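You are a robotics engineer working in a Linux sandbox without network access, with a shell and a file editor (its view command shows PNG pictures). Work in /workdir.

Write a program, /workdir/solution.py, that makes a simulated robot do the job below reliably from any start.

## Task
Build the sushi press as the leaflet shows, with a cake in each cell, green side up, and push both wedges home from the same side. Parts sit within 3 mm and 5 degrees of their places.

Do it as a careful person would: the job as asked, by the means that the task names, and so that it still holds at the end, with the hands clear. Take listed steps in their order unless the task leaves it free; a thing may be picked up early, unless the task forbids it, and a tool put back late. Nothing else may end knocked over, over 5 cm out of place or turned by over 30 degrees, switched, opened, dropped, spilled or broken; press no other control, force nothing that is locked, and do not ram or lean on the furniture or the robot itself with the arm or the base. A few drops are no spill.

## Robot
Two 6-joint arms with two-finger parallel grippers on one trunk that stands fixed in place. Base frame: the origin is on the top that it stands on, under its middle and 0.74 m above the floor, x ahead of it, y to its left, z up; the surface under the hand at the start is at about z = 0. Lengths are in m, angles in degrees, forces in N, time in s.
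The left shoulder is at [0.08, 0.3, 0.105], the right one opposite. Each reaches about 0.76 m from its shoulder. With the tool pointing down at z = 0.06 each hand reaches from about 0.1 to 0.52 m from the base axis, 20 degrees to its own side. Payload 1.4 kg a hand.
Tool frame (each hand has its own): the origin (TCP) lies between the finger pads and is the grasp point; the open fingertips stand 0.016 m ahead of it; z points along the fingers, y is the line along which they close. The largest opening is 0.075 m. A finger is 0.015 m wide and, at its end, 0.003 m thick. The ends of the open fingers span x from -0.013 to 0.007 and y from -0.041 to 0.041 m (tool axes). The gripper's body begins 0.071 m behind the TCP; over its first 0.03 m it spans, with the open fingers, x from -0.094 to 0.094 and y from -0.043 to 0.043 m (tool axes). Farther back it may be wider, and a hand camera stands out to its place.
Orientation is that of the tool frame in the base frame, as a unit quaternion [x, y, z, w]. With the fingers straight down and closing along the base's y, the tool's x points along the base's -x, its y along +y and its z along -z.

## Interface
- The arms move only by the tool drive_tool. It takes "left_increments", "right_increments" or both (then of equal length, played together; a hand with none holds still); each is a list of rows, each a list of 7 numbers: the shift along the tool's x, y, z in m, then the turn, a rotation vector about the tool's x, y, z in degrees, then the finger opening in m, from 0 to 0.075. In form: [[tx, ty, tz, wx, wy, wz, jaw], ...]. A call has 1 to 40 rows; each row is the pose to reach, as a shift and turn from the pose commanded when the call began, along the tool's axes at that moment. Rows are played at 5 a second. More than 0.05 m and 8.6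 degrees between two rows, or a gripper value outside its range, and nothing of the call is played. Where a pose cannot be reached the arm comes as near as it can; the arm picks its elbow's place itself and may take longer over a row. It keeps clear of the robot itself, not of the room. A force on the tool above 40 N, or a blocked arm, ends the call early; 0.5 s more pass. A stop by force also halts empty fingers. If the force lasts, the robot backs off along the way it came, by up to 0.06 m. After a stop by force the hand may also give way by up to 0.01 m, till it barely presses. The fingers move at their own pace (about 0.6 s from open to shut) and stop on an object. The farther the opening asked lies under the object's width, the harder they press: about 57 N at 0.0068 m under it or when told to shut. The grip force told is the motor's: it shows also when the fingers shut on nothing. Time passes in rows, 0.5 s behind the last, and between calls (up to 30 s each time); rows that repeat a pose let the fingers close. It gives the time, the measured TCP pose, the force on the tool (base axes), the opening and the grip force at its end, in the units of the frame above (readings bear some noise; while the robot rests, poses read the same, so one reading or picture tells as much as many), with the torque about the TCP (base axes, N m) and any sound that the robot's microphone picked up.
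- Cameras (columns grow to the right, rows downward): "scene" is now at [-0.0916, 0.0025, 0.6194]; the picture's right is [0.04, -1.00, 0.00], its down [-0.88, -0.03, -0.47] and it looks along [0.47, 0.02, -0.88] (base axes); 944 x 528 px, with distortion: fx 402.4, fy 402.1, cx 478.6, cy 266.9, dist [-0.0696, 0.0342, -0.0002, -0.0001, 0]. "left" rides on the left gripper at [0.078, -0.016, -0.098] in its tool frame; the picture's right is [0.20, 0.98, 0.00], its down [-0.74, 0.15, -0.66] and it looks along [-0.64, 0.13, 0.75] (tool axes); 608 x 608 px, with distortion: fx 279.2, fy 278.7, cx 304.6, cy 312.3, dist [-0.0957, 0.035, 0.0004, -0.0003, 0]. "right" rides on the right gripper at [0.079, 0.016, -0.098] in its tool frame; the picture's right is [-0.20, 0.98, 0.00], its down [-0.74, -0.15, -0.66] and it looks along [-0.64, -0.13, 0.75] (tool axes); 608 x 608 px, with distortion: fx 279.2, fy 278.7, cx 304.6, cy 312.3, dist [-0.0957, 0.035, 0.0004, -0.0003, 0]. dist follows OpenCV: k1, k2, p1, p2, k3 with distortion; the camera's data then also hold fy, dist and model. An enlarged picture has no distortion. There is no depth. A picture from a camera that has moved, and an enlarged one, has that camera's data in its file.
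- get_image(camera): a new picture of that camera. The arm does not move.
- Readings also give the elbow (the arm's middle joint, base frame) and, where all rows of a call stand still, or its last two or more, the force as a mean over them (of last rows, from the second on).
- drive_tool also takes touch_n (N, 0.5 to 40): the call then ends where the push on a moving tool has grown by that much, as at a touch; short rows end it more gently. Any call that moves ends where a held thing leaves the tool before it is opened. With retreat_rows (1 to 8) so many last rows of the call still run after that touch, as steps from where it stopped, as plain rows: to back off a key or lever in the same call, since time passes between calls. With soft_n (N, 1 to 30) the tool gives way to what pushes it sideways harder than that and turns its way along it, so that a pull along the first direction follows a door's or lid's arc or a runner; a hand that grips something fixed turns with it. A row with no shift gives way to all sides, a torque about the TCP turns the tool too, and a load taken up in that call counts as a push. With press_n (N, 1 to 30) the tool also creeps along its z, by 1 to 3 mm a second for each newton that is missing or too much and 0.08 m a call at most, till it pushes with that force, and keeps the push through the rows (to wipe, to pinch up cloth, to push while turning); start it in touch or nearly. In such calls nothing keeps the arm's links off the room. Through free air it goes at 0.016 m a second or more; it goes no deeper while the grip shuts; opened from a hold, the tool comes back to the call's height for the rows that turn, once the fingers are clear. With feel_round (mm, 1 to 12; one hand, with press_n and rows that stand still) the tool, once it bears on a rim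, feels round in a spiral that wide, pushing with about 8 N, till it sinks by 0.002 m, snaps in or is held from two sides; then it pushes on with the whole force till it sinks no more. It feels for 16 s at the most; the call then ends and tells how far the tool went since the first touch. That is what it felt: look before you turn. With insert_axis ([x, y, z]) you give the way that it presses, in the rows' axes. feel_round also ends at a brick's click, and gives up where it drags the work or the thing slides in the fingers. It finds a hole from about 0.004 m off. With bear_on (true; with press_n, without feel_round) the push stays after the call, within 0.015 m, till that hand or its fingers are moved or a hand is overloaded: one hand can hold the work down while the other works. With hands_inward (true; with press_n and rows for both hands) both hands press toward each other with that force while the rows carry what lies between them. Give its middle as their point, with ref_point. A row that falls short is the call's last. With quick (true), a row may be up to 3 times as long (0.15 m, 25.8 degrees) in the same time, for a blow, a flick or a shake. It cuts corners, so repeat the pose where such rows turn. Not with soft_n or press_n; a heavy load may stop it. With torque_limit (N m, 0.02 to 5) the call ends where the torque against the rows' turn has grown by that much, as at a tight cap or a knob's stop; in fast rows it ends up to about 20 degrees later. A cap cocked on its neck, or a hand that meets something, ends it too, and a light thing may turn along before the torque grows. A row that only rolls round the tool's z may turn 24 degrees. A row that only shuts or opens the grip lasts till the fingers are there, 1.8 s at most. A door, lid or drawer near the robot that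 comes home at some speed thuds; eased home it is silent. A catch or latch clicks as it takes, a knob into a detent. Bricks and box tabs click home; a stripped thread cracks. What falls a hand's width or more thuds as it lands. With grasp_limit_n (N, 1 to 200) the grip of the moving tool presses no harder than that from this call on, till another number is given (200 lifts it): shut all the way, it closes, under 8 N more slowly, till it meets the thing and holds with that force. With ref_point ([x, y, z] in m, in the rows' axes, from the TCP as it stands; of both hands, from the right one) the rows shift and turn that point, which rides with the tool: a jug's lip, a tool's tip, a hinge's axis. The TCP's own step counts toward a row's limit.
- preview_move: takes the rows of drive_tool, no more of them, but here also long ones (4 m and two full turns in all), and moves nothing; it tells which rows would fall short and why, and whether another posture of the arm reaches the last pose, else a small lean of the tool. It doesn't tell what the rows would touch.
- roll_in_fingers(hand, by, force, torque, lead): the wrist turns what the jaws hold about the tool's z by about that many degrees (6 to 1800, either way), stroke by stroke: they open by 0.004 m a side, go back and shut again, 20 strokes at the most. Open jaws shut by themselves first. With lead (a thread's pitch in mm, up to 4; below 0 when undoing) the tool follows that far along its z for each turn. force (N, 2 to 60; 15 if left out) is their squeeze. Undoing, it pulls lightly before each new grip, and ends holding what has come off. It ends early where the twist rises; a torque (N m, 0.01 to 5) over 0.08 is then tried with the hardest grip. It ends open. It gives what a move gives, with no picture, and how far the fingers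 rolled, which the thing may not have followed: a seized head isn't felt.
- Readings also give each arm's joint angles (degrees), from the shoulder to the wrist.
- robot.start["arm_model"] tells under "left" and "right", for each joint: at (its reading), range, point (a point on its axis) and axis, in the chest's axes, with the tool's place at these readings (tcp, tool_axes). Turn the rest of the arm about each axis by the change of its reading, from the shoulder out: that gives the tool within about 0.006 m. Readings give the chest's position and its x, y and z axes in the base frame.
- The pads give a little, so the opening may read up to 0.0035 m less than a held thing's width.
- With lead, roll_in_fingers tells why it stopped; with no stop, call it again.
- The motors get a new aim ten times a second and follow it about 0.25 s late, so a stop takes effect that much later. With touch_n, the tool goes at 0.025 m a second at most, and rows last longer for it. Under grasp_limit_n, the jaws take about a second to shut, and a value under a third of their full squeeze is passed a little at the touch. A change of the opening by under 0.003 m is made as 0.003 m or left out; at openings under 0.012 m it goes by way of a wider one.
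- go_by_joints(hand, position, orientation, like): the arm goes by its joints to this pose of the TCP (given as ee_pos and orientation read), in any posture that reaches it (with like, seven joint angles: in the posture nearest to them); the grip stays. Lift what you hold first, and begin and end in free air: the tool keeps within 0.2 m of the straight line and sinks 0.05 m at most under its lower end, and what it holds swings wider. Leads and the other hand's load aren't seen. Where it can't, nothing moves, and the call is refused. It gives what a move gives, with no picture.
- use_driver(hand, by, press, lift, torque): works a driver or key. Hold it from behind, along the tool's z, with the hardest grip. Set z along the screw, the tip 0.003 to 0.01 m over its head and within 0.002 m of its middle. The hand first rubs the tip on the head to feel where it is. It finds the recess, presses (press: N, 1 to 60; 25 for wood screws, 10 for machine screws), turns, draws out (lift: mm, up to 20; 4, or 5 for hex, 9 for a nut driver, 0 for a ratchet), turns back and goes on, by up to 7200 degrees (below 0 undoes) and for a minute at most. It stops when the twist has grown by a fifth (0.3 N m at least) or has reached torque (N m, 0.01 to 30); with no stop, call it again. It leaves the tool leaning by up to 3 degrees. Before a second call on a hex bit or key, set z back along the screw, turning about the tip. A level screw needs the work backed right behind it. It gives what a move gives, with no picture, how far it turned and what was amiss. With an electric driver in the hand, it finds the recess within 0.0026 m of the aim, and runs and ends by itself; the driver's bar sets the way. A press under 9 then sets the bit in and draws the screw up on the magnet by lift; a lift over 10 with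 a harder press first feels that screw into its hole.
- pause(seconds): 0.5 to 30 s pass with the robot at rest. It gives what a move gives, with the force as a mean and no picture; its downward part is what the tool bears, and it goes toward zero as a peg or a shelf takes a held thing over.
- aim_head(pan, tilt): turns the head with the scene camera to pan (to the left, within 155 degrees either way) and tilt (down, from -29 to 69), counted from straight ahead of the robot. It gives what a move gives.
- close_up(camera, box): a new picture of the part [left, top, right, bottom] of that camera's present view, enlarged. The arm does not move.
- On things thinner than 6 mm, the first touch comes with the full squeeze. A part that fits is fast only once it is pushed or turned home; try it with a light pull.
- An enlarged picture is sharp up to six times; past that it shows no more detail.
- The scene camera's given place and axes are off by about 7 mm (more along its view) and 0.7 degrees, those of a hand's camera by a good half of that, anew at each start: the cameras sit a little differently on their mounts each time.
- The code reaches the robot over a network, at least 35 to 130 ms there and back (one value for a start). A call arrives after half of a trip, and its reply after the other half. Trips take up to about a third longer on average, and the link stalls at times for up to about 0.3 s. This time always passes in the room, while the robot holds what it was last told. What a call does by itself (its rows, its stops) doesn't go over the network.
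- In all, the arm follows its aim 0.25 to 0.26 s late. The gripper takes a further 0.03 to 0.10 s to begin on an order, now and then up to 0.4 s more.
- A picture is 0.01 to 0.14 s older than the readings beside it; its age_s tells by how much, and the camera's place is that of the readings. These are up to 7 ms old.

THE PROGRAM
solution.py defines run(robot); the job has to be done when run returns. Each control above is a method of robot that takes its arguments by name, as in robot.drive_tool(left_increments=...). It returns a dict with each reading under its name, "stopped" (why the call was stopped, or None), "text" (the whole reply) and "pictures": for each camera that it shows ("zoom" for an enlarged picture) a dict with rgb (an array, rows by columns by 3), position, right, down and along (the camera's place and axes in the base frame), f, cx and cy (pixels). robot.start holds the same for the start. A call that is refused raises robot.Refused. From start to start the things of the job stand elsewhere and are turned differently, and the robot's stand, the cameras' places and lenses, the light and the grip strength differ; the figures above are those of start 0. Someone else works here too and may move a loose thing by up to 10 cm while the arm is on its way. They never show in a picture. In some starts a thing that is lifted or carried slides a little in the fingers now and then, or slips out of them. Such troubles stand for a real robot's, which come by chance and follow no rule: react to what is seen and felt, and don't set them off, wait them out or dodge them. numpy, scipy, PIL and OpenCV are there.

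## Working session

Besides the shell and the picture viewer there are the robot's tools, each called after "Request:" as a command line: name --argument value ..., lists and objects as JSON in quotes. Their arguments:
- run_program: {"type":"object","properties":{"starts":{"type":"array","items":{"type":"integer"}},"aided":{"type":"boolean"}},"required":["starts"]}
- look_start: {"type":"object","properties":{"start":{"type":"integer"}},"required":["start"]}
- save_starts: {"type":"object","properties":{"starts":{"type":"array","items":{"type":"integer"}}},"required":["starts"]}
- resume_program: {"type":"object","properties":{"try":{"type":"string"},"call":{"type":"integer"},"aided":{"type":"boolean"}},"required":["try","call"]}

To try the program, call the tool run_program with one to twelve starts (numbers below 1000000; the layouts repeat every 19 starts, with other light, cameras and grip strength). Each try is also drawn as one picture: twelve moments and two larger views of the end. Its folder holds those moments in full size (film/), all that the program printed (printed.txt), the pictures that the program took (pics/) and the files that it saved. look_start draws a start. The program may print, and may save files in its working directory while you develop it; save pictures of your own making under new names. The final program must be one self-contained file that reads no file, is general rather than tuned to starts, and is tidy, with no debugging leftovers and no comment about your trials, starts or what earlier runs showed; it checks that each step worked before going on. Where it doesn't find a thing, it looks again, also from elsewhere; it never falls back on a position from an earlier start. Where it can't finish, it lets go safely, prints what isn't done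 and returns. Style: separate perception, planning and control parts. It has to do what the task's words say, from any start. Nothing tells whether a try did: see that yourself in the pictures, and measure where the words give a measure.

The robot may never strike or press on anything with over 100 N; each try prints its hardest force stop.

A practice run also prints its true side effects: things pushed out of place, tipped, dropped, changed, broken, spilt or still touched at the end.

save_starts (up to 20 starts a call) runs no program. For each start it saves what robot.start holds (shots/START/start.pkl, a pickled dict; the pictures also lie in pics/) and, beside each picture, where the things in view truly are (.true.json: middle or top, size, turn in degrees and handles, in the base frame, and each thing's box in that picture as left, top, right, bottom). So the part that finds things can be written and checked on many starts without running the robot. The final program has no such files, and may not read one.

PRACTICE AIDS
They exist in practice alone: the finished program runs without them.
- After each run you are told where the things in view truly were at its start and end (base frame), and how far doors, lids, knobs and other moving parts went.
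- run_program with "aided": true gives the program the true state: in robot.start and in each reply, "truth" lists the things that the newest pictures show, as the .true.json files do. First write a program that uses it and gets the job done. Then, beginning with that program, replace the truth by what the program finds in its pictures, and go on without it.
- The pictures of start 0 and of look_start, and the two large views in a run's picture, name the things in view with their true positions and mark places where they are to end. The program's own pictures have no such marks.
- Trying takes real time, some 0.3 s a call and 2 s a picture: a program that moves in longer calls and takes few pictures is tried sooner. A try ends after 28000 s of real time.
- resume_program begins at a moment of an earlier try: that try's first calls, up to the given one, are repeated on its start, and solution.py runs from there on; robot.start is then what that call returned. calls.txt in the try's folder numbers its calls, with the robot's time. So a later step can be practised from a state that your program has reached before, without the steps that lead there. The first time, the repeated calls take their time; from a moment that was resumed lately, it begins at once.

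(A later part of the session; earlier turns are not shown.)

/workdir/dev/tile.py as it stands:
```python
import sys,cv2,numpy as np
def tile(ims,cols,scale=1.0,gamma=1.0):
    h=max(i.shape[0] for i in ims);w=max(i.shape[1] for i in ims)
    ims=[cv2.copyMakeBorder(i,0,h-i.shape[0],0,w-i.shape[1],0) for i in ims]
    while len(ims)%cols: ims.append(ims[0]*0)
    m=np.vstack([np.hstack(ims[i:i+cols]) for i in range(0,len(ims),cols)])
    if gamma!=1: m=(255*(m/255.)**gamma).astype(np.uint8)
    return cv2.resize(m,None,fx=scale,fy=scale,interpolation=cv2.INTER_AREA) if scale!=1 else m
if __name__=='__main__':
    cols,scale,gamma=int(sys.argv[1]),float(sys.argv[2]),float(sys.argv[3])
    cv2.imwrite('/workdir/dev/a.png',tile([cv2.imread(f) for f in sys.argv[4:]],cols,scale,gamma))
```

View /workdir/dev/a.png

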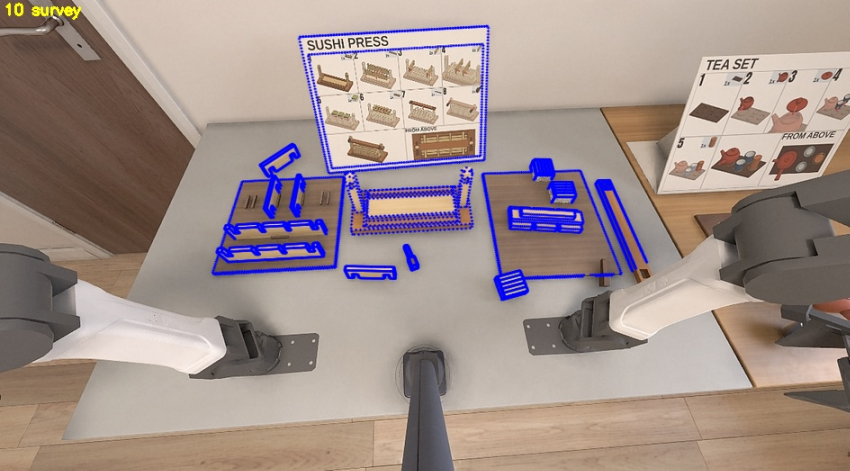

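```bash
cd /workdir && d=runs/051_start46/ov; ls $d | awk -F_ '$1>=470 && $1<=740' | grep -v "sweep\|survey\|press" | tr '\n' ' '; awk '{n=substr($3,2)+0} n>=469 && n<=572' runs/051_start46/dev.txt | grep "loose\|held\|divider\|shut" | cut -c1-175;  python3 dev/tile.py 4 0.6 1 $(ls $d/* | awk -F/ '{split($4,a,"_")} a[1]>=470 && a[1]<=660' | grep -v "sweep\|survey\|press" | head -8)
```

```text
475_110_again.jpg 489_116_loose.jpg 490_117_again.jpg 558_133_loose.jpg 563_134_loose.jpg 573_135_again.jpg 642_151_loose.jpg 649_152_held.jpg 656_153_again.jpg 730_169_loose.jpg 737_170_held.jpg 1059  977 #471       drive left 16 [  95.1 -306.9  -51.3] {} F [-1.1  0.8 -1.5] w 0.0 stopped in row 6 (left hand): the held thing left the tool; the comman  
1060  979 #472 !! The right divider: the divider has slipped from the fingers.
1078  994 #484       divider     q0.74 [382.5  -1.5  47. ] tilt 0 err [6.5 0.5 0. ] yaw 0/0 tilt 0/0
1078  994 #484       divider     q0.74 [474.2 209.4  10.9] tilt 90 err [10.2  1.4 -7.1] yaw 7/7 tilt 90/71
1084  994 #484 PICK right divider left w55 tilt 0  jaw 63 g4.2 c1.9 drop None at [472.8 220.9  26.9] 
1095 1012 #489     loose divider False 0.03/244 moved [-3.7  3.6  1.1 -3.3 -2.4 -1.6] cam [-0.8  0.1  0.3 -0.1  0.2  0. ] err [ 5.9 -0.2 -2.3] yaw 5/7 tilt 87/71
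1144 1030 #501       divider     q0.74 [382.5  -1.5  47. ] tilt 0 err [6.5 0.5 0. ] yaw 0/0 tilt 0/0
1144 1030 #501       divider     q0.54 [472.  208.2  12.8] tilt 90 err [ 8.   0.2 -5.2] yaw 8/7 tilt 90/71
1226 1152 #553 PICK right divider left w38 tilt 30 cam-low jaw 56 g5.0 c1.3 drop None at [421.8 201.3  27.6] 
1234 1164 #558     loose divider True 0.66/253 moved [ -1.7  -1.1   1.  -18.2  -1.   -0.9] cam [-0.6 -0.1 -0.5 -0.   0.1 -0.1] err [ 6.  -0.  -0.3] yaw 7/7 tilt 71/71
1240 1164 #558 PICK right divider left w38 tilt 19  jaw 46 g2.9 c1.9 drop None at [454.3 211.2  33.1] 
1245 1174 #563     loose divider True 0.66/277 moved [-0.1  1.1 -0.1 -0.4  0.4 -0.6] cam [ 0.   0.1  0.4  0.   0.1 -0. ] err [6.  0.5 0.8] yaw 7/7 tilt 71/71
1248 1182 #568     shut {'grasp_limit_n': 40.0} w 36.9 N 33.9
1248 1182 #569       drive left 3 [ -0.2  -5.3 -14.9] {} F [2.6 0.2 0.4] w 9.9 stopped in row 2 (left hand): the held thing left the tool; the comman  
1248 1183 #570 !! The right divider: the divider has slipped from the fingers.
```

View /workdir/dev/a.png

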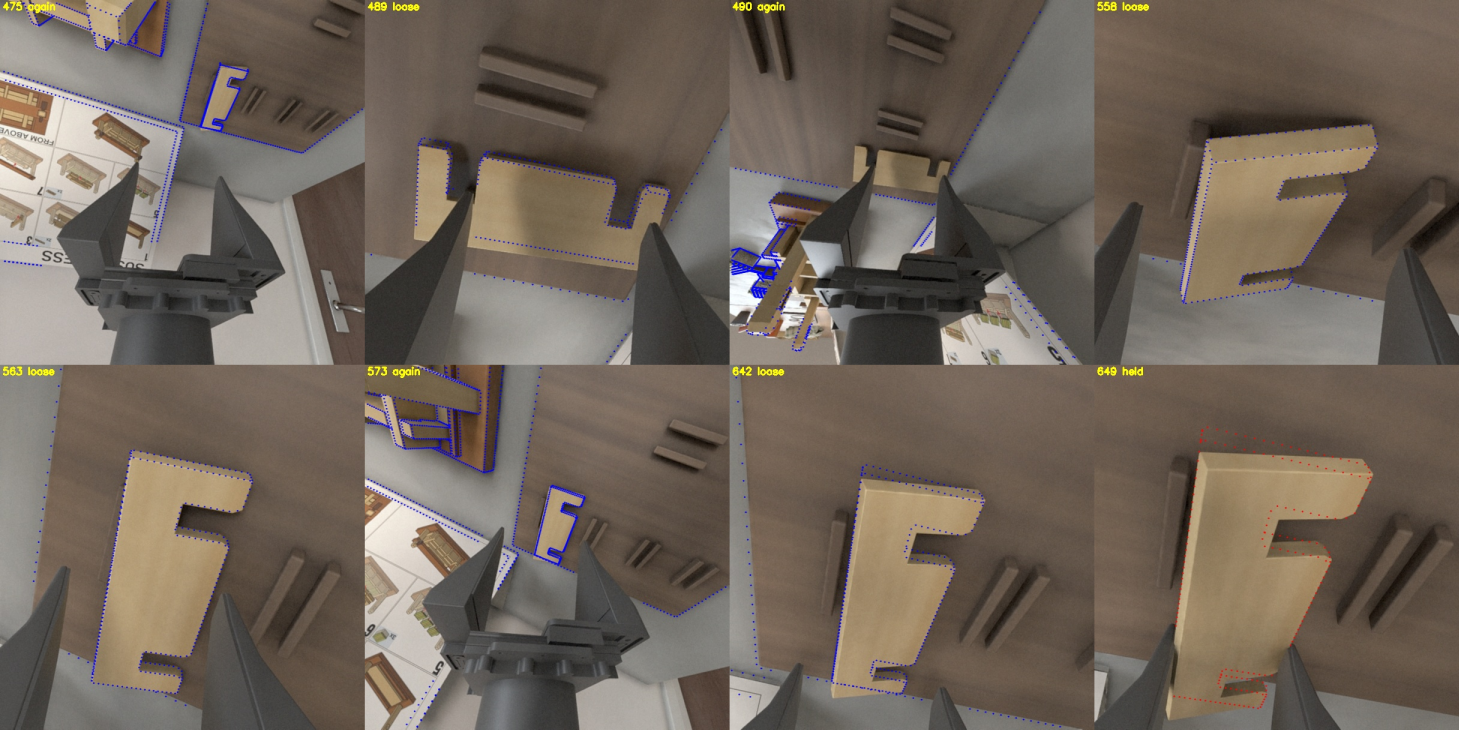

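```bash
cd /workdir && cat src/50_space.py; sed -n 60,137p src/40_kinematics.py; grep -n "^def " src/10_geometry.py
```

```text
# ======================================================================================
# Planning: clearance and paths
# ======================================================================================
SIGHT = 30 * MM
CARRY_HEIGHT = 60 * MM


class Cloud:
    """Points that ride on a moving frame, the room that they need, and a ball round them."""

    def __init__(self, points, room=0.0):
        self.points, self.room = np.asarray(points, np.float32), room
        self.centre = (self.points.min(0) + self.points.max(0)) / 2
        self.radius = float(np.linalg.norm(self.points - self.centre, axis=1).max())


FINGER_CLOUDS = {sign: [Cloud(skin(shape.solids[:1], 4 * MM)), Cloud(skin(shape.solids[1:], 8 * MM), 1.5 * MM)]
                 for sign, shape in FINGERS.items()}
PALM_CLOUD, CAMERA_CLOUD = Cloud(skin(PALM.solids, 12 * MM), 3 * MM), Cloud(skin(CAMERA_BODY.solids, 8 * MM), 4 * MM)
LINK_CLOUDS = {k: Cloud(skin(shape.solids, 25 * MM), 6 * MM) for k, shape in LINKS.items() if k >= 2}


class Space:
    """Obstacles as convex solids. Gaps are measured to their faces' planes, so they err on the safe side."""

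    def __init__(self, nodes):
        most = max(node.shape.planes.shape[1] for node in nodes)
        stack = []
        for node in nodes:
            planes = node.shape.planes @ inverse(node.T)
            stack.append(np.concatenate([planes] + [planes[:, :1]] * (most - planes.shape[1]), 1))
        self.planes = np.concatenate(stack).transpose(1, 0, 2).astype(np.float32)

    def gap(self, clouds):
        """The least gap to clouds given as (pose, cloud), up to SIGHT."""
        centres = np.array([T[:3, :3] @ cloud.centre + T[:3, 3] for T, cloud in clouds], np.float32)
        rough = (self.planes[..., :3] @ centres.T + self.planes[..., 3:]).max(0)
        least = SIGHT
        for (T, cloud), gaps in zip(clouds, rough.T):
            near = np.nonzero(gaps < cloud.radius + cloud.room + least)[0]
            if len(near):
                planes = self.planes[:, near] @ T.astype(np.float32)
                least = min(least, float((planes[..., :3] @ cloud.points.T + planes[..., 3:]).max(0).min()) - cloud.room)
        return least


def hand_frames(T, jaw, mount):
    """Poses of the two fingers, the palm and the camera."""
    return T @ shift(y=jaw / 2), T @ shift(y=-jaw / 2), T, T @ mount


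def hand_nodes(T, jaw, mount):
    return [Node(*pair) for pair in zip(hand_frames(T, jaw, mount), (FINGERS[1], FINGERS[-1], PALM, CAMERA_BODY))]


def hand_clouds(T, jaw, mount):
    plus, minus, palm, camera = hand_frames(T, jaw, mount)
    return ([(plus, c) for c in FINGER_CLOUDS[1]] + [(minus, c) for c in FINGER_CLOUDS[-1]]
            + [(palm, PALM_CLOUD), (camera, CAMERA_CLOUD)])


def lowest(clouds):
    return min(float((cloud.points @ T[2, :3]).min() + T[2, 3]) for T, cloud in clouds)


OWN_LINKS = {k: Space([Node(np.eye(4), LINKS[k])]) for k in (0, 1)}
OWN_LINKS[2] = Space([Node(np.eye(4), Shape([block((-40, 190), both(45), (0, 95))]))])


class Mover:
    """One arm, with its jaws at some opening and perhaps a load, among obstacles."""

    def __init__(self, calibration, space, jaw, load=None):
        self.calibration, self.space, self.jaw, self.load = calibration, space, jaw, load
        self.mount = calibration.mount()

    def clouds(self, T):
        carried = [(T @ self.load[0], self.load[1])] if self.load else []
        return hand_clouds(T, self.jaw, self.mount) + carried

    def measure(self, q, sag=0.0):
        """The least gap to the obstacles, were the load to hang lower by `sag`; that to the arm itself; the lowest point's height."""
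        links = self.calibration.links(q)
        clouds = self.clouds(links[-1])
        sagged = [(moved(clouds[-1][0], -sag * Z), self.load[1])] if self.load and sag else []
        gap = self.space.gap(clouds + sagged + [(links[k], cloud) for k, cloud in LINK_CLOUDS.items()])
        own = SIGHT
        for k, space in OWN_LINKS.items():
            back = inverse(links[k])
            own = min(own, space.gap([(back @ T, cloud) for T, cloud in clouds]))
        return gap, own, lowest(clouds)

    def gap(self, q, spare=0.5 * DEG):
        """The least gap in a posture. That to the arm itself counts less, as the robot keeps a margin of its own there."""
        if joint_margin(q) < spare:
            return -1.0
        gap, own, _ = self.measure(q)
        return min(gap, own / 3 + 1 * MM)

    def is_free(self, q, margin):
        """Whether a posture is one for travelling in: well above the table, with room all round and more under a load."""
        if joint_margin(q) < 1.5 * DEG:
            return False
        gap, own, height = self.measure(q, 1.8 * margin)
        return gap >= margin and own >= min(margin, 9 * MM) and height >= CARRY_HEIGHT

    def straight(self, A, B, step=8 * MM):
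        """Joint angles along the tool's straight way; None where they would have to leap."""
        qs = self.calibration.rough_joints(np.array([A] + line(A, B, step, 3 * DEG)))
        return qs if np.abs(np.diff(qs, axis=0)).max() < 15 * DEG else None

    def way_out(self, q, margin):
        """A short straight way from a tight spot into free air, as joint angles; None if there is none."""
        if self.is_free(q, margin):
            return [q]
        T = self.calibration.links(q)[-1]
        home = unit((ARM_FOOT[self.calibration.side] - T[:3, 3]) * (1, 1, 0))
        spare = min(joint_margin(q) - 1 * DEG, 0.5 * DEG)
        tight = min(self.gap(q, spare) - 0.7 * MM, 4 * MM)
        options = [(up + 0.8 * abs(back) + 0.9 * abs(front) + 0.0012 * lean, up, back, front, lean)
                   for up in (0, 0.015, 0.03, 0.05, 0.075, 0.1) for back in (0, 0.03, 0.07, 0.12, -0.04)
                   for front in (0, 0.04, 0.09, -0.05) for lean in (0, 12, 25)]
        for _, up, back, front, lean in sorted(options)[1:]:
            end = pose(T[:3, 3] + up * Z + back * home - front * X, rotation(np.cross(Z, home) * lean * DEG) @ T[:3, :3])
            if self.is_free(self.calibration.rough_joints(end), margin):
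                qs = self.straight(T, end)
                if qs is not None and all(self.gap(step, spare) >= tight for step in qs[1:]):
                    return [q] + list(qs[1:])
        return None

    def sweeps_free(self, a, b, margin):
        count = math.ceil(travel(a, b) / (1.6 * margin))
        order = sorted(range(1, count), key=lambda i: -(i & -i))
        return all(self.is_free(a + (b - a) * i / count, margin) for i in order)

    def connect(self, a, b, margin, tries=400):
        """A path between two free postures: straight in the joints, else by two random trees; shortened."""
        if self.sweeps_free(a, b, margin):
            return [a, b]
        rng = np.random.default_rng(1)
        trees = [[(a, None)], [(b, None)]]
        for attempt in range(tries):
            grown, other = trees[attempt % 2], trees[1 - attempt % 2]
            width = min(1.0, 0.3 + attempt / 60) * np.array([25, 30, 30, 35, 30, 40]) * DEG
            goal = np.clip(a + (b - a) * rng.random() + rng.normal(size=6) * width - np.array([0, 12, 0, 10, 0, 0]) * DEG,
                           JOINT_LOW + 3 * DEG, JOINT_HIGH - 3 * DEG)
            near = min(grown, key=lambda node: travel(node[0], goal))
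            goal = near[0] + (goal - near[0]) * min(1.0, 0.25 / travel(near[0], goal))
            if not (self.is_free(goal, margin) and self.sweeps_free(near[0], goal, margin)):
                continue
            grown.append((goal, near))
            for mate in sorted(other, key=lambda node: travel(node[0], goal))[:2]:
                if self.sweeps_free(goal, mate[0], margin):
                    path = branch(grown[-1])[::-1] + branch(mate)
                    return self.shorten(path if attempt % 2 == 0 else path[::-1], margin, rng)
        return None

    def shorten(self, path, margin, rng):
        for _ in range(25):
            i, j = sorted(rng.choice(len(path) - 1, 2, replace=False))
            a, b = (path[k] + (path[k + 1] - path[k]) * rng.random() for k in (i, j))
            if self.sweeps_free(a, b, margin):
                path = path[:i + 1] + [a, b] + path[j + 1:]
        return path

    def path(self, a, b, margins):
        """Joint angles from one posture to another, out of and into tight spots; None if no way is found."""
        for margin in margins:
            leave, enter = self.way_out(a, margin), self.way_out(b, margin)
            middle = leave and enter and self.connect(leave[-1], enter[-1], margin)
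            if middle:
                return leave[:-1] + middle + enter[-2::-1]
        return None

    def viewpoints(self, target, reaches, hiders, count):
        """Free postures in which the hand's camera sees a point, above the fingers in its picture."""
        rng = np.random.default_rng(2)
        angles = rng.uniform((-180, 125, -180), (180, 178, 180), (3000, 3))
        cameras = np.tile(np.eye(4), (len(angles), 1, 1))
        cameras[:, :3, :3] = Rotation.from_euler('ZYZ', angles, degrees=True).as_matrix()
        cameras[:, :3, 3] = target - cameras[:, :3, 2] * rng.uniform(*reaches, (len(angles), 1))
        qs = self.calibration.rough_joints(cameras @ turn(X, -20 * DEG) @ inverse(self.mount))
        fit = joint_margin(qs) > 6 * DEG
        return list(itertools.islice((q for q, T in zip(qs[fit], cameras[fit])
                                      if in_sight(T[:3, 3], target[None], hiders, 0.0)[0] and self.is_free(q, 26 * MM)), count))


def travel(a, b):
    """About how far the hand's farthest point goes between two postures."""
    return float(np.linalg.norm((b - a) * (0.5, 0.45, 0.4, 0.27, 0.2, 0.16))) + 1e-9


def branch(node):
    return [node[0]] + (branch(node[1]) if node[1] else [])


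    def __init__(self, side, mount):
        self.side, self.told_mount = side, mount
        self.state, self.covariance = np.zeros(21), np.zeros((21, 21))
        self.rest, self.rest_at = np.zeros(6), np.zeros(6)
        self.doubt(1.0)

    def doubt(self, share):
        """Adds that share of the first uncertainty."""
        self.covariance = self.covariance + np.diag((share * self.DEVIATIONS) ** 2)

    def _foot(self, state):
        return pose(ARM_FOOT[self.side]) @ from_twist(state[6:12]) @ pose(-ARM_FOOT[self.side])

    def _loads(self, q):
        links = link_poses(self.side, q)
        outward = links[0][:3, 0]
        return np.array([sum(9.81 * mass * (apply(links[k], centre) - links[j][:3, 3]) @ outward
                             for k, centre, mass in self.MASSES if k >= j) for j in (1, 2, 3)]) - (5, 5, 0)

    def _model(self, q, state, loads):
        return self._foot(state) @ tool_pose(self.side, q + state[:6] + np.r_[0, state[18:] * loads, 0, 0])

    def mount(self):
        return self.told_mount @ from_twist(self.state[self.MOUNT])

    def tool(self, q):
        """The true tool pose. What the model left unexplained at the last picture counts near that posture."""
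        near = math.exp(-(np.linalg.norm(q - self.rest_at) / (25 * DEG)) ** 2)
        return self._model(q, self.state, self._loads(q)) @ from_twist(near * self.rest)

    def links(self, q):
        foot = self._foot(self.state)
        return [foot @ T for T in link_poses(self.side, q + self.state[:6])]

    def rough_joints(self, T):
        return joint_angles(self.side, inverse(self._foot(self.state)) @ T) - self.state[:6]

    def joints(self, T):
        q = goal = self.rough_joints(T)
        for _ in range(2):
            if np.isfinite(q).all():
                q = q + np.nan_to_num(goal - self.rough_joints(self.tool(q)))
        return q

    def _camera(self, q):
        """The camera's pose by the model, its derivative by the state, and its covariance."""
        loads = self._loads(q)

        def at(state):
            return self._model(q, state, loads) @ self.told_mount @ from_twist(state[self.MOUNT])
        C = at(self.state)
        H = np.column_stack([to_twist(inverse(C) @ at(self.state + 1e-5 * e)) / 1e-5 for e in np.eye(21)])
        return C, H, H @ self.covariance @ H.T + spread(0.8, 0.2)

    def expected_camera(self, q):
        C, _, S = self._camera(q)
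        return C, S

    def learn(self, q, camera, covariance):
        """Takes in the camera's pose and covariance as fitted with the expected camera for a prior."""
        C, H, S = self._camera(q)
        gain = self.covariance @ H.T @ np.linalg.inv(S)
        self.state = self.state + gain @ to_twist(inverse(C) @ camera)
        self.covariance = self.covariance - gain @ (S - covariance) @ gain.T
        self.doubt(0.02)
        self.pin(q, camera)

    def pin(self, q, camera):
        self.rest_at = q
        self.rest = to_twist(inverse(self._model(q, self.state, self._loads(q))) @ camera @ inverse(self.mount()))

    def learn_mount(self, mount, covariance):
        H = np.eye(21)[self.MOUNT]
        gain = self.covariance @ H.T @ np.linalg.inv(H @ self.covariance @ H.T + covariance)
        self.state = self.state + gain @ to_twist(inverse(self.mount()) @ mount)
        self.covariance = self.covariance - gain @ H @ self.covariance

20:def unit(v):
25:def rotation(vector):
29:def rotation_vector(matrix):
33:def pose(position=(0, 0, 0), turn=None):
41:def shift(x=0.0, y=0.0, z=0.0):
45:def turn(axis, angle):
49:def inverse(T):
53:def apply(T, points):
57:def from_twist(v):
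61:def to_twist(T):
65:def distance(A, B):
71:def blend(A, B, share):
76:def line(A, B, step, angle_step):
83:def moved(T, offset):
87:def skew(points):
92:def frame(position, z, y):
```

```bash
cd /workdir && wc -l src/*.py && cat src/54_routes.py
```

```text
    97 src/10_geometry.py
   131 src/20_solids.py
    43 src/22_robot_shapes.py
   113 src/24_shapes.py
   465 src/30_vision.py
   273 src/32_search.py
   146 src/34_world.py
   137 src/40_kinematics.py
   196 src/50_space.py
   101 src/52_grips.py
   335 src/54_routes.py
   178 src/60_arms.py
   379 src/62_eyes.py
   518 src/70_job.py
  3112 total

# ======================================================================================
# Planning: the route of a part into its slot
# ======================================================================================
PARKED = {side: np.array([115 * s, 5, 5, 75, 0, 0]) * DEG for side, s in zip(SIDES, (1, -1))}
TIGHTEST, LOWEST, STEEPEST, FIRST_LIFT, RELAY_PRICE = 0.8 * MM, 1.3 * MM, 62 * DEG, 15 * MM, 4.0
TAKING_CLEARANCES = (1.3, 2.5, 4, 6, 9, 13)
CAMERA_CORNERS = MM * np.array([(x, y, z) for x, z in ((103, -81), (122, -104)) for y in (-40, 40)])
HAND_CORNERS = np.vstack([FINGERS[1].corners, FINGERS[-1].corners, PALM.corners, CAMERA_CORNERS])


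def arm_nodes(calibration, q, jaw):
    links = calibration.links(q)
    return [Node(links[k], shape) for k, shape in LINKS.items()] + hand_nodes(links[-1], jaw, calibration.mount())


def tightness(gap):
    return 3 * max(0.0, 1 - gap / (6 * MM)) ** 2 if gap >= TIGHTEST else math.inf


def hand_bottom(T):
    return (T[..., 2, :3] @ HAND_CORNERS.T).min(-1) + T[..., 2, 3]


def strain(calibration, poses, *shifts):
    """A price for tool poses, and the same shifted, by their lean and how near they bring the joints to their ends."""
    lean = np.arccos(np.clip(-poses[:, 2, 2], -1, 1))
    price, upright = np.full(len(poses), np.inf), lean < STEEPEST
    margin = np.min([joint_margin(calibration.rough_joints(pose(offset) @ poses[upright]))
                     for offset in (np.zeros(3),) + shifts], axis=0)
    price[upright] = np.where(margin > 2.5 * DEG, np.maximum(10 * DEG - margin, 0) / (4 * DEG), np.inf)
    return price + (lean / (50 * DEG)) ** 2


def finite_order(prices):
    order = np.argsort(prices, kind='stable')
    return order[np.isfinite(prices[order])]


class Visit:
    """A stop of a hand at a part: the part's pose, the jaws' opening, and the shift that takes the open hand clear."""

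    def __init__(self, side, grip, part, jaw, away, cost):
        self.side, self.grip, self.part, self.jaw, self.away, self.cost = side, grip, part, jaw, away, cost
        self.T, self.drop = part @ grip.T, None


class Router:
    """Chooses the arm and the grip that bring one part into a slot, if need be by way of a rest on the table."""

    def __init__(self, world, calibrations, body, slot):
        self.world, self.calibrations, self.body, self.slot = world, calibrations, body, slot
        self.grips, self.grip_poses = grips_of(body.kind)
        self.grip_costs = np.array([grip.cost for grip in self.grips])
        for T in body.failed_grips:
            self.grip_costs += 3 * np.exp(-np.linalg.norm((self.grip_poses - T) @ PAD[:, 3], axis=1) / (12 * MM))
        self.spaces = {side: Space(world.obstacles(without=body) + arm_nodes(calibrations[other], PARKED[other], WIDEST))
                       for side, other in (SIDES, SIDES[::-1])}
        self.way = world.base.T[:3, :3] @ slot.way
        self.seat_strains = {side: np.min([strain(calibrations[side], T @ self.grip_poses, (slot.clear - slot.drops[0]) * self.way)
                                           for T in slot.poses(world.base, slot.drops[0])], axis=0) for side in SIDES}
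        self.seats, self.onwards = {}, {}

    def visit(self, side, grip, part, clearances, taking=False):
        """The best way for the open hand to and from a part; None if there is none. To take it, the hand must keep clear of it."""
        calibration, T, options = self.calibrations[side], part @ grip.T, []
        q = calibration.rough_joints(T)
        for clearance in clearances:
            jaw = min(grip.width + 2 * clearance * MM, WIDEST)
            own = grip.own_gap(jaw, calibration.mount())
            if own < (TIGHTEST if taking else -1 * MM):
                continue
            mover = Mover(calibration, self.spaces[side], jaw)
            gap = mover.gap(q)
            if gap < TIGHTEST:
                break
            price = (1.0 if taking else 0.4) * tightness(max(own, TIGHTEST)) + max(TIGHTEST - own, 0) / MM
            options.append((price + tightness(gap) - 0.01 * clearance, price, gap, mover))
            if own > 8 * MM:
                break
        if not options:
            return None
        _, price, gap, mover = min(options, key=lambda option: option[0])
        height = max(apply(part, self.body.shape.corners)[:, 2].max() - hand_bottom(T) + 12 * MM, 25 * MM)
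        best = None
        for away in (height * Z, min(height / -T[2, 2], 70 * MM) * -T[:3, 2]):
            least = min([gap] + [mover.gap(calibration.rough_joints(moved(T, share * away))) for share in (1, 0.6, 0.3)])
            if price + tightness(least) < (best.cost - 0.2 if best else math.inf):
                best = Visit(side, grip, part, mover.jaw, away, price + tightness(least))
            if least > gap - 0.5 * MM:
                break
        return best

    def take(self, side, grip, part):
        return self.visit(side, grip, part, TAKING_CLEARANCES, taking=True)

    def seat(self, side, grip, like=None):
        """The best way to let the part go in its slot, priced with the arm's strain; None if there is none.

        With `like`, only the way round that this pose has is thought of.
        """
        if (side, grip) not in self.seats:
            calibration, slot, best = self.calibrations[side], self.slot, None
            shut = Mover(calibration, self.spaces[side], grip.width)
            for drop in slot.drops:
                for part in slot.poses(self.world.base, drop):
                    if like is not None and distance(part, like)[1] > 45 * DEG:
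                        continue
                    T, out = part @ grip.T, (slot.clear - drop) * self.way
                    price = strain(calibration, T[None], out)[0] + (drop - slot.drops[0]) / (5 * MM)
                    visit = price < (best.cost if best else math.inf) and self.visit(side, grip, part, (1.8, 3, 5))
                    if visit:
                        coming = min(shut.gap(calibration.rough_joints(moved(T, share * out))) for share in (1, 0.5))
                        visit.cost, visit.drop = visit.cost + price + tightness(coming + 1 * MM), drop
                        best = visit if visit.cost < (best.cost if best else math.inf) else best
            self.seats[side, grip] = best
        return self.seats[side, grip]

    def take_strains(self, side, part):
        poses = part @ self.grip_poses
        above = hand_bottom(poses) > apply(part, self.body.shape.corners)[:, 2].min()
        return np.where(above, strain(self.calibrations[side], poses, FIRST_LIFT * Z) + self.grip_costs, np.inf)

    def direct(self, part, patience=60):
        """The price and the first visit of the best route with no rest between."""
        rough = np.array([self.take_strains(side, part) for side in SIDES])
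        total = rough + [self.seat_strains[side] for side in SIDES]
        best, chosen = math.inf, None
        for k, i in zip(*np.unravel_index(finite_order(total.ravel()), total.shape)):
            if total[k, i] > best - 0.5 or patience < 0:
                break
            patience -= 1 if chosen else 0.1
            take = self.take(SIDES[k], self.grips[i], part)
            seat = take and total[k, i] + take.cost < best and self.seat(SIDES[k], self.grips[i])
            if seat and rough[k, i] + take.cost + seat.cost < best:
                best, chosen = rough[k, i] + take.cost + seat.cost, take
        return best, chosen

    def _room(self, points):
        """How far points are from everything on the table."""
        cell, corner = 5 * MM, self.world.zone()[:, 0]
        free = np.zeros(np.ceil(np.ptp(self.world.zone(), axis=1) / cell).astype(int), np.uint8)
        free[1:-1, 1:-1] = 1
        feet = [Node(pose(foot), LINKS[0]) for foot in ARM_FOOT.values()]
        for node in self.world.obstacles(without=self.body)[1:] + feet:
            for solid in node.shape.solids:
                outline = np.round((apply(node.T, solid.corners)[:, :2] - corner) / cell).astype(np.int32)
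                cv2.fillConvexPoly(free, cv2.convexHull(np.ascontiguousarray(outline[:, ::-1])), 0)
        cells = np.clip(np.round((points[..., :2] - corner) / cell).astype(int), 0, np.array(free.shape) - 1)
        return cv2.distanceTransform(free, cv2.DIST_L2, 3)[cells[..., 0], cells[..., 1]] * cell

    def relays(self):
        """Poses in which the part could rest on the bare table, their prices, and a guess at the price from there on."""
        shape, (low, high) = self.body.shape, self.world.zone()[1]
        spots = [(x, y, 0) for x in np.arange(0.09, 0.5, 0.035) for y in np.arange(low + 0.12, high - 0.1, 0.05)]
        places = np.array([pose(spot) @ turn(Z, yaw) for spot in spots for yaw in np.arange(0, 360, 30) * DEG])
        poses, prices, onwards = [], [], []
        for rest, turns in RESTS[self.body.kind]:
            T = lying(self.body.kind, rest)
            size = np.ptp(apply(T, shape.corners), axis=0)
            outline = apply(T, shape.face_points[:60]) @ np.swapaxes(places[:, :3, :3], 1, 2) + places[:, None, :3, 3]
            room = self._room(outline).min(1)
            here, room = places[room > 18 * MM] @ T, room[room > 18 * MM]
            onward = self._onward_guess(T, here)
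            remote = np.linalg.norm(here[:, :2, 3] - (0.19, self.world.home[1] / 2), axis=1)
            stranded = 16 + 10 * turns + 15 * remote
            for flip in symmetries(self.body.kind):
                poses.append(here @ flip)
                prices.append(RELAY_PRICE + 0.25 * size[2] / size[:2].min() + 2 * np.maximum(1 - room / (45 * MM), 0) + 3 * remote)
                onwards.append(np.minimum(onward, stranded))
        poses, prices = np.concatenate(poses), np.concatenate(prices)
        for T in self.body.rested:
            alike = np.abs((poses[:, :3, :3] * T[:3, :3]).sum(1)).min(1) > math.cos(40 * DEG)
            prices = prices + 8 * (alike & (np.linalg.norm(poses[:, :3, 3] - T[:3, 3], axis=1) < 0.08))
        return poses, prices, np.concatenate(onwards)

    def _onward_guess(self, rest, parts):
        """For parts that all lie as `rest` does: the price of the direct route, were nothing in the way of taking them."""
        held, guess = rest @ self.grip_poses, np.full(len(parts), np.inf)
        usable = (hand_bottom(held) > LOWEST) & (-held[:, 2, 2] > math.cos(STEEPEST))
        for side in SIDES:
            served = set()
            for i in finite_order(np.where(usable, self.grip_costs + self.seat_strains[side], np.inf))[:150]:
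                grip = self.grips[i]
                if grip.attitude not in served and self.seat(side, grip):
                    served.add(grip.attitude)
                    price = grip.cost + self.seat(side, grip).cost
                    guess = np.minimum(guess, price + strain(self.calibrations[side], parts @ grip.T, 30 * MM * Z))
        return guess

    def relay_guesses(self, side, grip):
        poses, prices, onwards = self.relays
        usable = np.nonzero(poses[:, 2, :3] @ grip.T[:3, 2] < -math.cos(STEEPEST))[0]
        tools, guesses = poses[usable] @ grip.T, np.full(len(poses), np.inf)
        guesses[usable] = np.where(hand_bottom(tools) > LOWEST, strain(self.calibrations[side], tools, 30 * MM * Z), np.inf)
        return guesses + prices + onwards

    def relay(self, side, grip, patience=8):
        """The price from here on and the visit that sets the held part down best."""
        poses, _, onwards = self.relays
        guesses, best, chosen = self.relay_guesses(side, grip), math.inf, None
        for j in finite_order(guesses):
            if guesses[j] > best - 1.5 or patience < 0:
                break
            patience -= 1 if chosen else 0.2
            put = self.visit(side, grip, poses[j], (1.8, 3, 5, 8))
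            if put:
                if j not in self.onwards:
                    self.onwards[j] = min(self.direct(poses[j], 10)[0], onwards[j] + 5)
                price = guesses[j] - onwards[j] + put.cost + self.onwards[j]
                if price < best:
                    best, chosen = price, put
        return best, chosen

    def lay_aside(self, side, grip):
        """For a part that sits too askew in the fingers to be set down level: a visit that lowers it to the table as it is."""
        poses, prices, _ = self.relays
        for spot in poses[finite_order(prices)[::40][:60], :3, 3]:
            tool = frame(spot, -Z, unit(np.cross(-Z, ARM_FOOT[side] - spot)))
            part = tool @ inverse(grip.T)
            part = moved(part, -min(apply(part, self.body.shape.corners)[:, 2].min(), hand_bottom(tool) - 4 * MM) * Z)
            roomy = self.spaces[side].gap([(moved(part, 12 * MM * Z), PART_CLOUDS[self.body.kind])]) > 10 * MM
            visit = roomy and self.visit(side, grip, part, (3, 5, 8))
            if visit:
                return visit
        return None

    def _relay_floors(self):
        """For each grip, the least that setting the part down and going on from there could cost."""
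        poses, prices, onwards = self.relays
        floors = np.full(len(self.grips), np.inf)
        _, examples, attitudes = np.unique(poses[:, 2].round(4), return_index=True, return_inverse=True, axis=0)
        for attitude, example in enumerate(examples):
            tools = poses[example] @ self.grip_poses
            usable = (hand_bottom(tools) > LOWEST) & (-tools[:, 2, 2] > math.cos(STEEPEST))
            floors[usable] = np.minimum(floors[usable], (prices + onwards)[attitudes == attitude].min())
        return floors

    def by_relay(self):
        """The price and the first visit of the best route that has a rest between."""
        options, best, chosen, floors = [], math.inf, None, self._relay_floors()
        for side in SIDES:
            rough, served = self.take_strains(side, self.body.T), {}
            for i in finite_order(rough + floors)[:600]:
                grip = self.grips[i]
                known = served.get(grip.attitude, (math.inf,))[0]
                take = rough[i] + floors[i] < known - 0.5 and self.take(side, grip, self.body.T)
                if take and rough[i] + floors[i] + take.cost < known:
                    served[grip.attitude] = rough[i] + floors[i] + take.cost, rough[i] + take.cost, take
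            options += [(price + self.relay_guesses(side, take.grip).min(initial=math.inf), price, take)
                        for _, price, take in served.values()]
        for guess, price, take in sorted(options, key=lambda option: option[0])[:5]:
            if guess < best - 1.5:
                total = price + self.relay(take.side, take.grip)[0]
                best, chosen = (total, take) if total < best else (best, chosen)
        return best, chosen

    def improvise(self):
        """For a part that no listed grip takes well: varies the grips, skewing them too, till one has room."""
        rng, part, ranked = np.random.default_rng(0), self.body.T, []
        upright = [grip for grip in self.grips if (part @ grip.T)[2, 2] < -0.45]
        for scale, count in ((1.7, 1500), (1, 250), (0.7, 200), (0.5, 200), (0.3, 150), (0.2, 150)):
            parents = [(side, grip) for _, side, grip in ranked[:12]] or list(itertools.product(SIDES, upright))
            for i in rng.integers(len(parents), size=count):
                side, grip = parents[i][0], parents[i][1].varied(rng, scale)
                ranked.append((self._shortfall(side, grip), side, grip))
            ranked.sort(key=lambda entry: entry[0])
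        takes = [(price, self.take(side, grip, part)) for price, side, grip in ranked[:30] if price < math.inf]
        return min(((price + take.cost, take) for price, take in takes if take), key=lambda t: t[0], default=(0, None))[1]

    def _shortfall(self, side, grip):
        """The price of taking the part with a grip, which goes on rising where the hand would collide."""
        calibration, T = self.calibrations[side], self.body.T @ grip.T
        price = grip.cost + strain(calibration, T[None], 2 * FIRST_LIFT * Z)[0]
        for clearance in TAKING_CLEARANCES if price < math.inf else ():
            jaw = min(grip.width + 2 * clearance * MM, WIDEST)
            if grip.own_gap(jaw, calibration.mount()) > 2 * MM:
                gap = Mover(calibration, self.spaces[side], jaw).gap(calibration.rough_joints(T))
                return price + 2 * tightness(max(gap, TIGHTEST)) + max(TIGHTEST - gap, 0) / (0.4 * MM)
        return math.inf

    def guess(self):
        """A quick guess at the price of the route."""
        return min([3 * RELAY_PRICE] + [(self.take_strains(side, self.body.T) + self.seat_strains[side]).min() for side in SIDES])

    def next_visit(self, side, grip):
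        """Where the held part goes: into the slot or, if that is too hard with this grip, onto the table."""
        seat = self.seat(side, grip)
        if seat and seat.cost < 2.5 * RELAY_PRICE:
            return seat
        price, put = self.relay(side, grip)
        return seat if seat and seat.cost < price else put or self.lay_aside(side, grip)


def choose_part(world, calibrations, slot):
    """The router of the loose part that is best for the slot, and the visit that takes it; None if none can be taken."""
    bodies = [body for body in world.loose() if body.kind == slot.kind]
    bodies = [body for body in bodies if world.on_press(body)] or bodies
    slots = [slot] + [s for s in world.slots if s.kind == slot.kind and s is not slot and not s.body]
    routers = [[Router(world, calibrations, body, s) for s in slots] for body in bodies]
    guesses = [[router.guess() for router in row] for row in routers]
    order = sorted(itertools.permutations(range(len(bodies))), key=lambda p: sum(guesses[i][k] for k, i in enumerate(p)))
    for router in dict.fromkeys(routers[p[0]][0] for p in order if p):
        price, visit = router.direct(router.body.T)
        if price > 2.5 * RELAY_PRICE:
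            price, visit = min((price, visit), router.by_relay(), key=lambda route: route[0])
        if visit is None or visit.cost > 3.5:
            rival = router.improvise()
            visit = rival if rival and (visit is None or rival.cost < visit.cost - 1) else visit
        if visit:
            return router, visit
    return None


def wedge_squeeze(world, calibrations, slot, further=0.0):
    """The visit in which one finger bears on the back of a post while the other pushes the wedge to its depth, or further.

    The opening then sets the depth, which the arm alone could not do as finely. The hand stands a little
    short, so that the finger behind the post is sure to touch it.
    """
    base, visits = world.base.T, []
    home, away, space = base @ slot.local, 30 * MM * Z, Space(world.obstacles(without=slot.body))
    for lean, price in ((12, 0), (9, 1), (16, 1)):
        along, closing = apply(turn(X, lean * DEG), np.array([-Z, Y]))
        tip = np.array([slot.local[0, 3], POST_HALF[1] * MM, POST_SHOULDER * MM]) + 8 * MM * along
        jaw = (tip[1] - slot.local[1, 3] - SHAPES['wedge'].low[1] - further) / closing[1]
        pads = tip - (jaw / 2 + 1.3 * MM) * closing - 8 * MM * along
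        for side, sign, sway in itertools.product(SIDES, (1, -1), (0, 15, -15, 30, -30)):
            T = base @ frame(pads, along, sign * closing) @ shift(z=4 * MM) @ turn(Y, sway * DEG) @ shift(z=-4 * MM) @ OFF_PAD
            cost = price + abs(sway) / 10 + strain(calibrations[side], T[None], away)[0]
            if cost < math.inf:
                cost += tightness(Mover(calibrations[side], space, WIDEST).gap(calibrations[side].rough_joints(T)))
            visits.append(Visit(side, Grip('wedge', inverse(home) @ T, jaw), home, WIDEST, away, cost))
    return min(visits, key=lambda visit: visit.cost)
```

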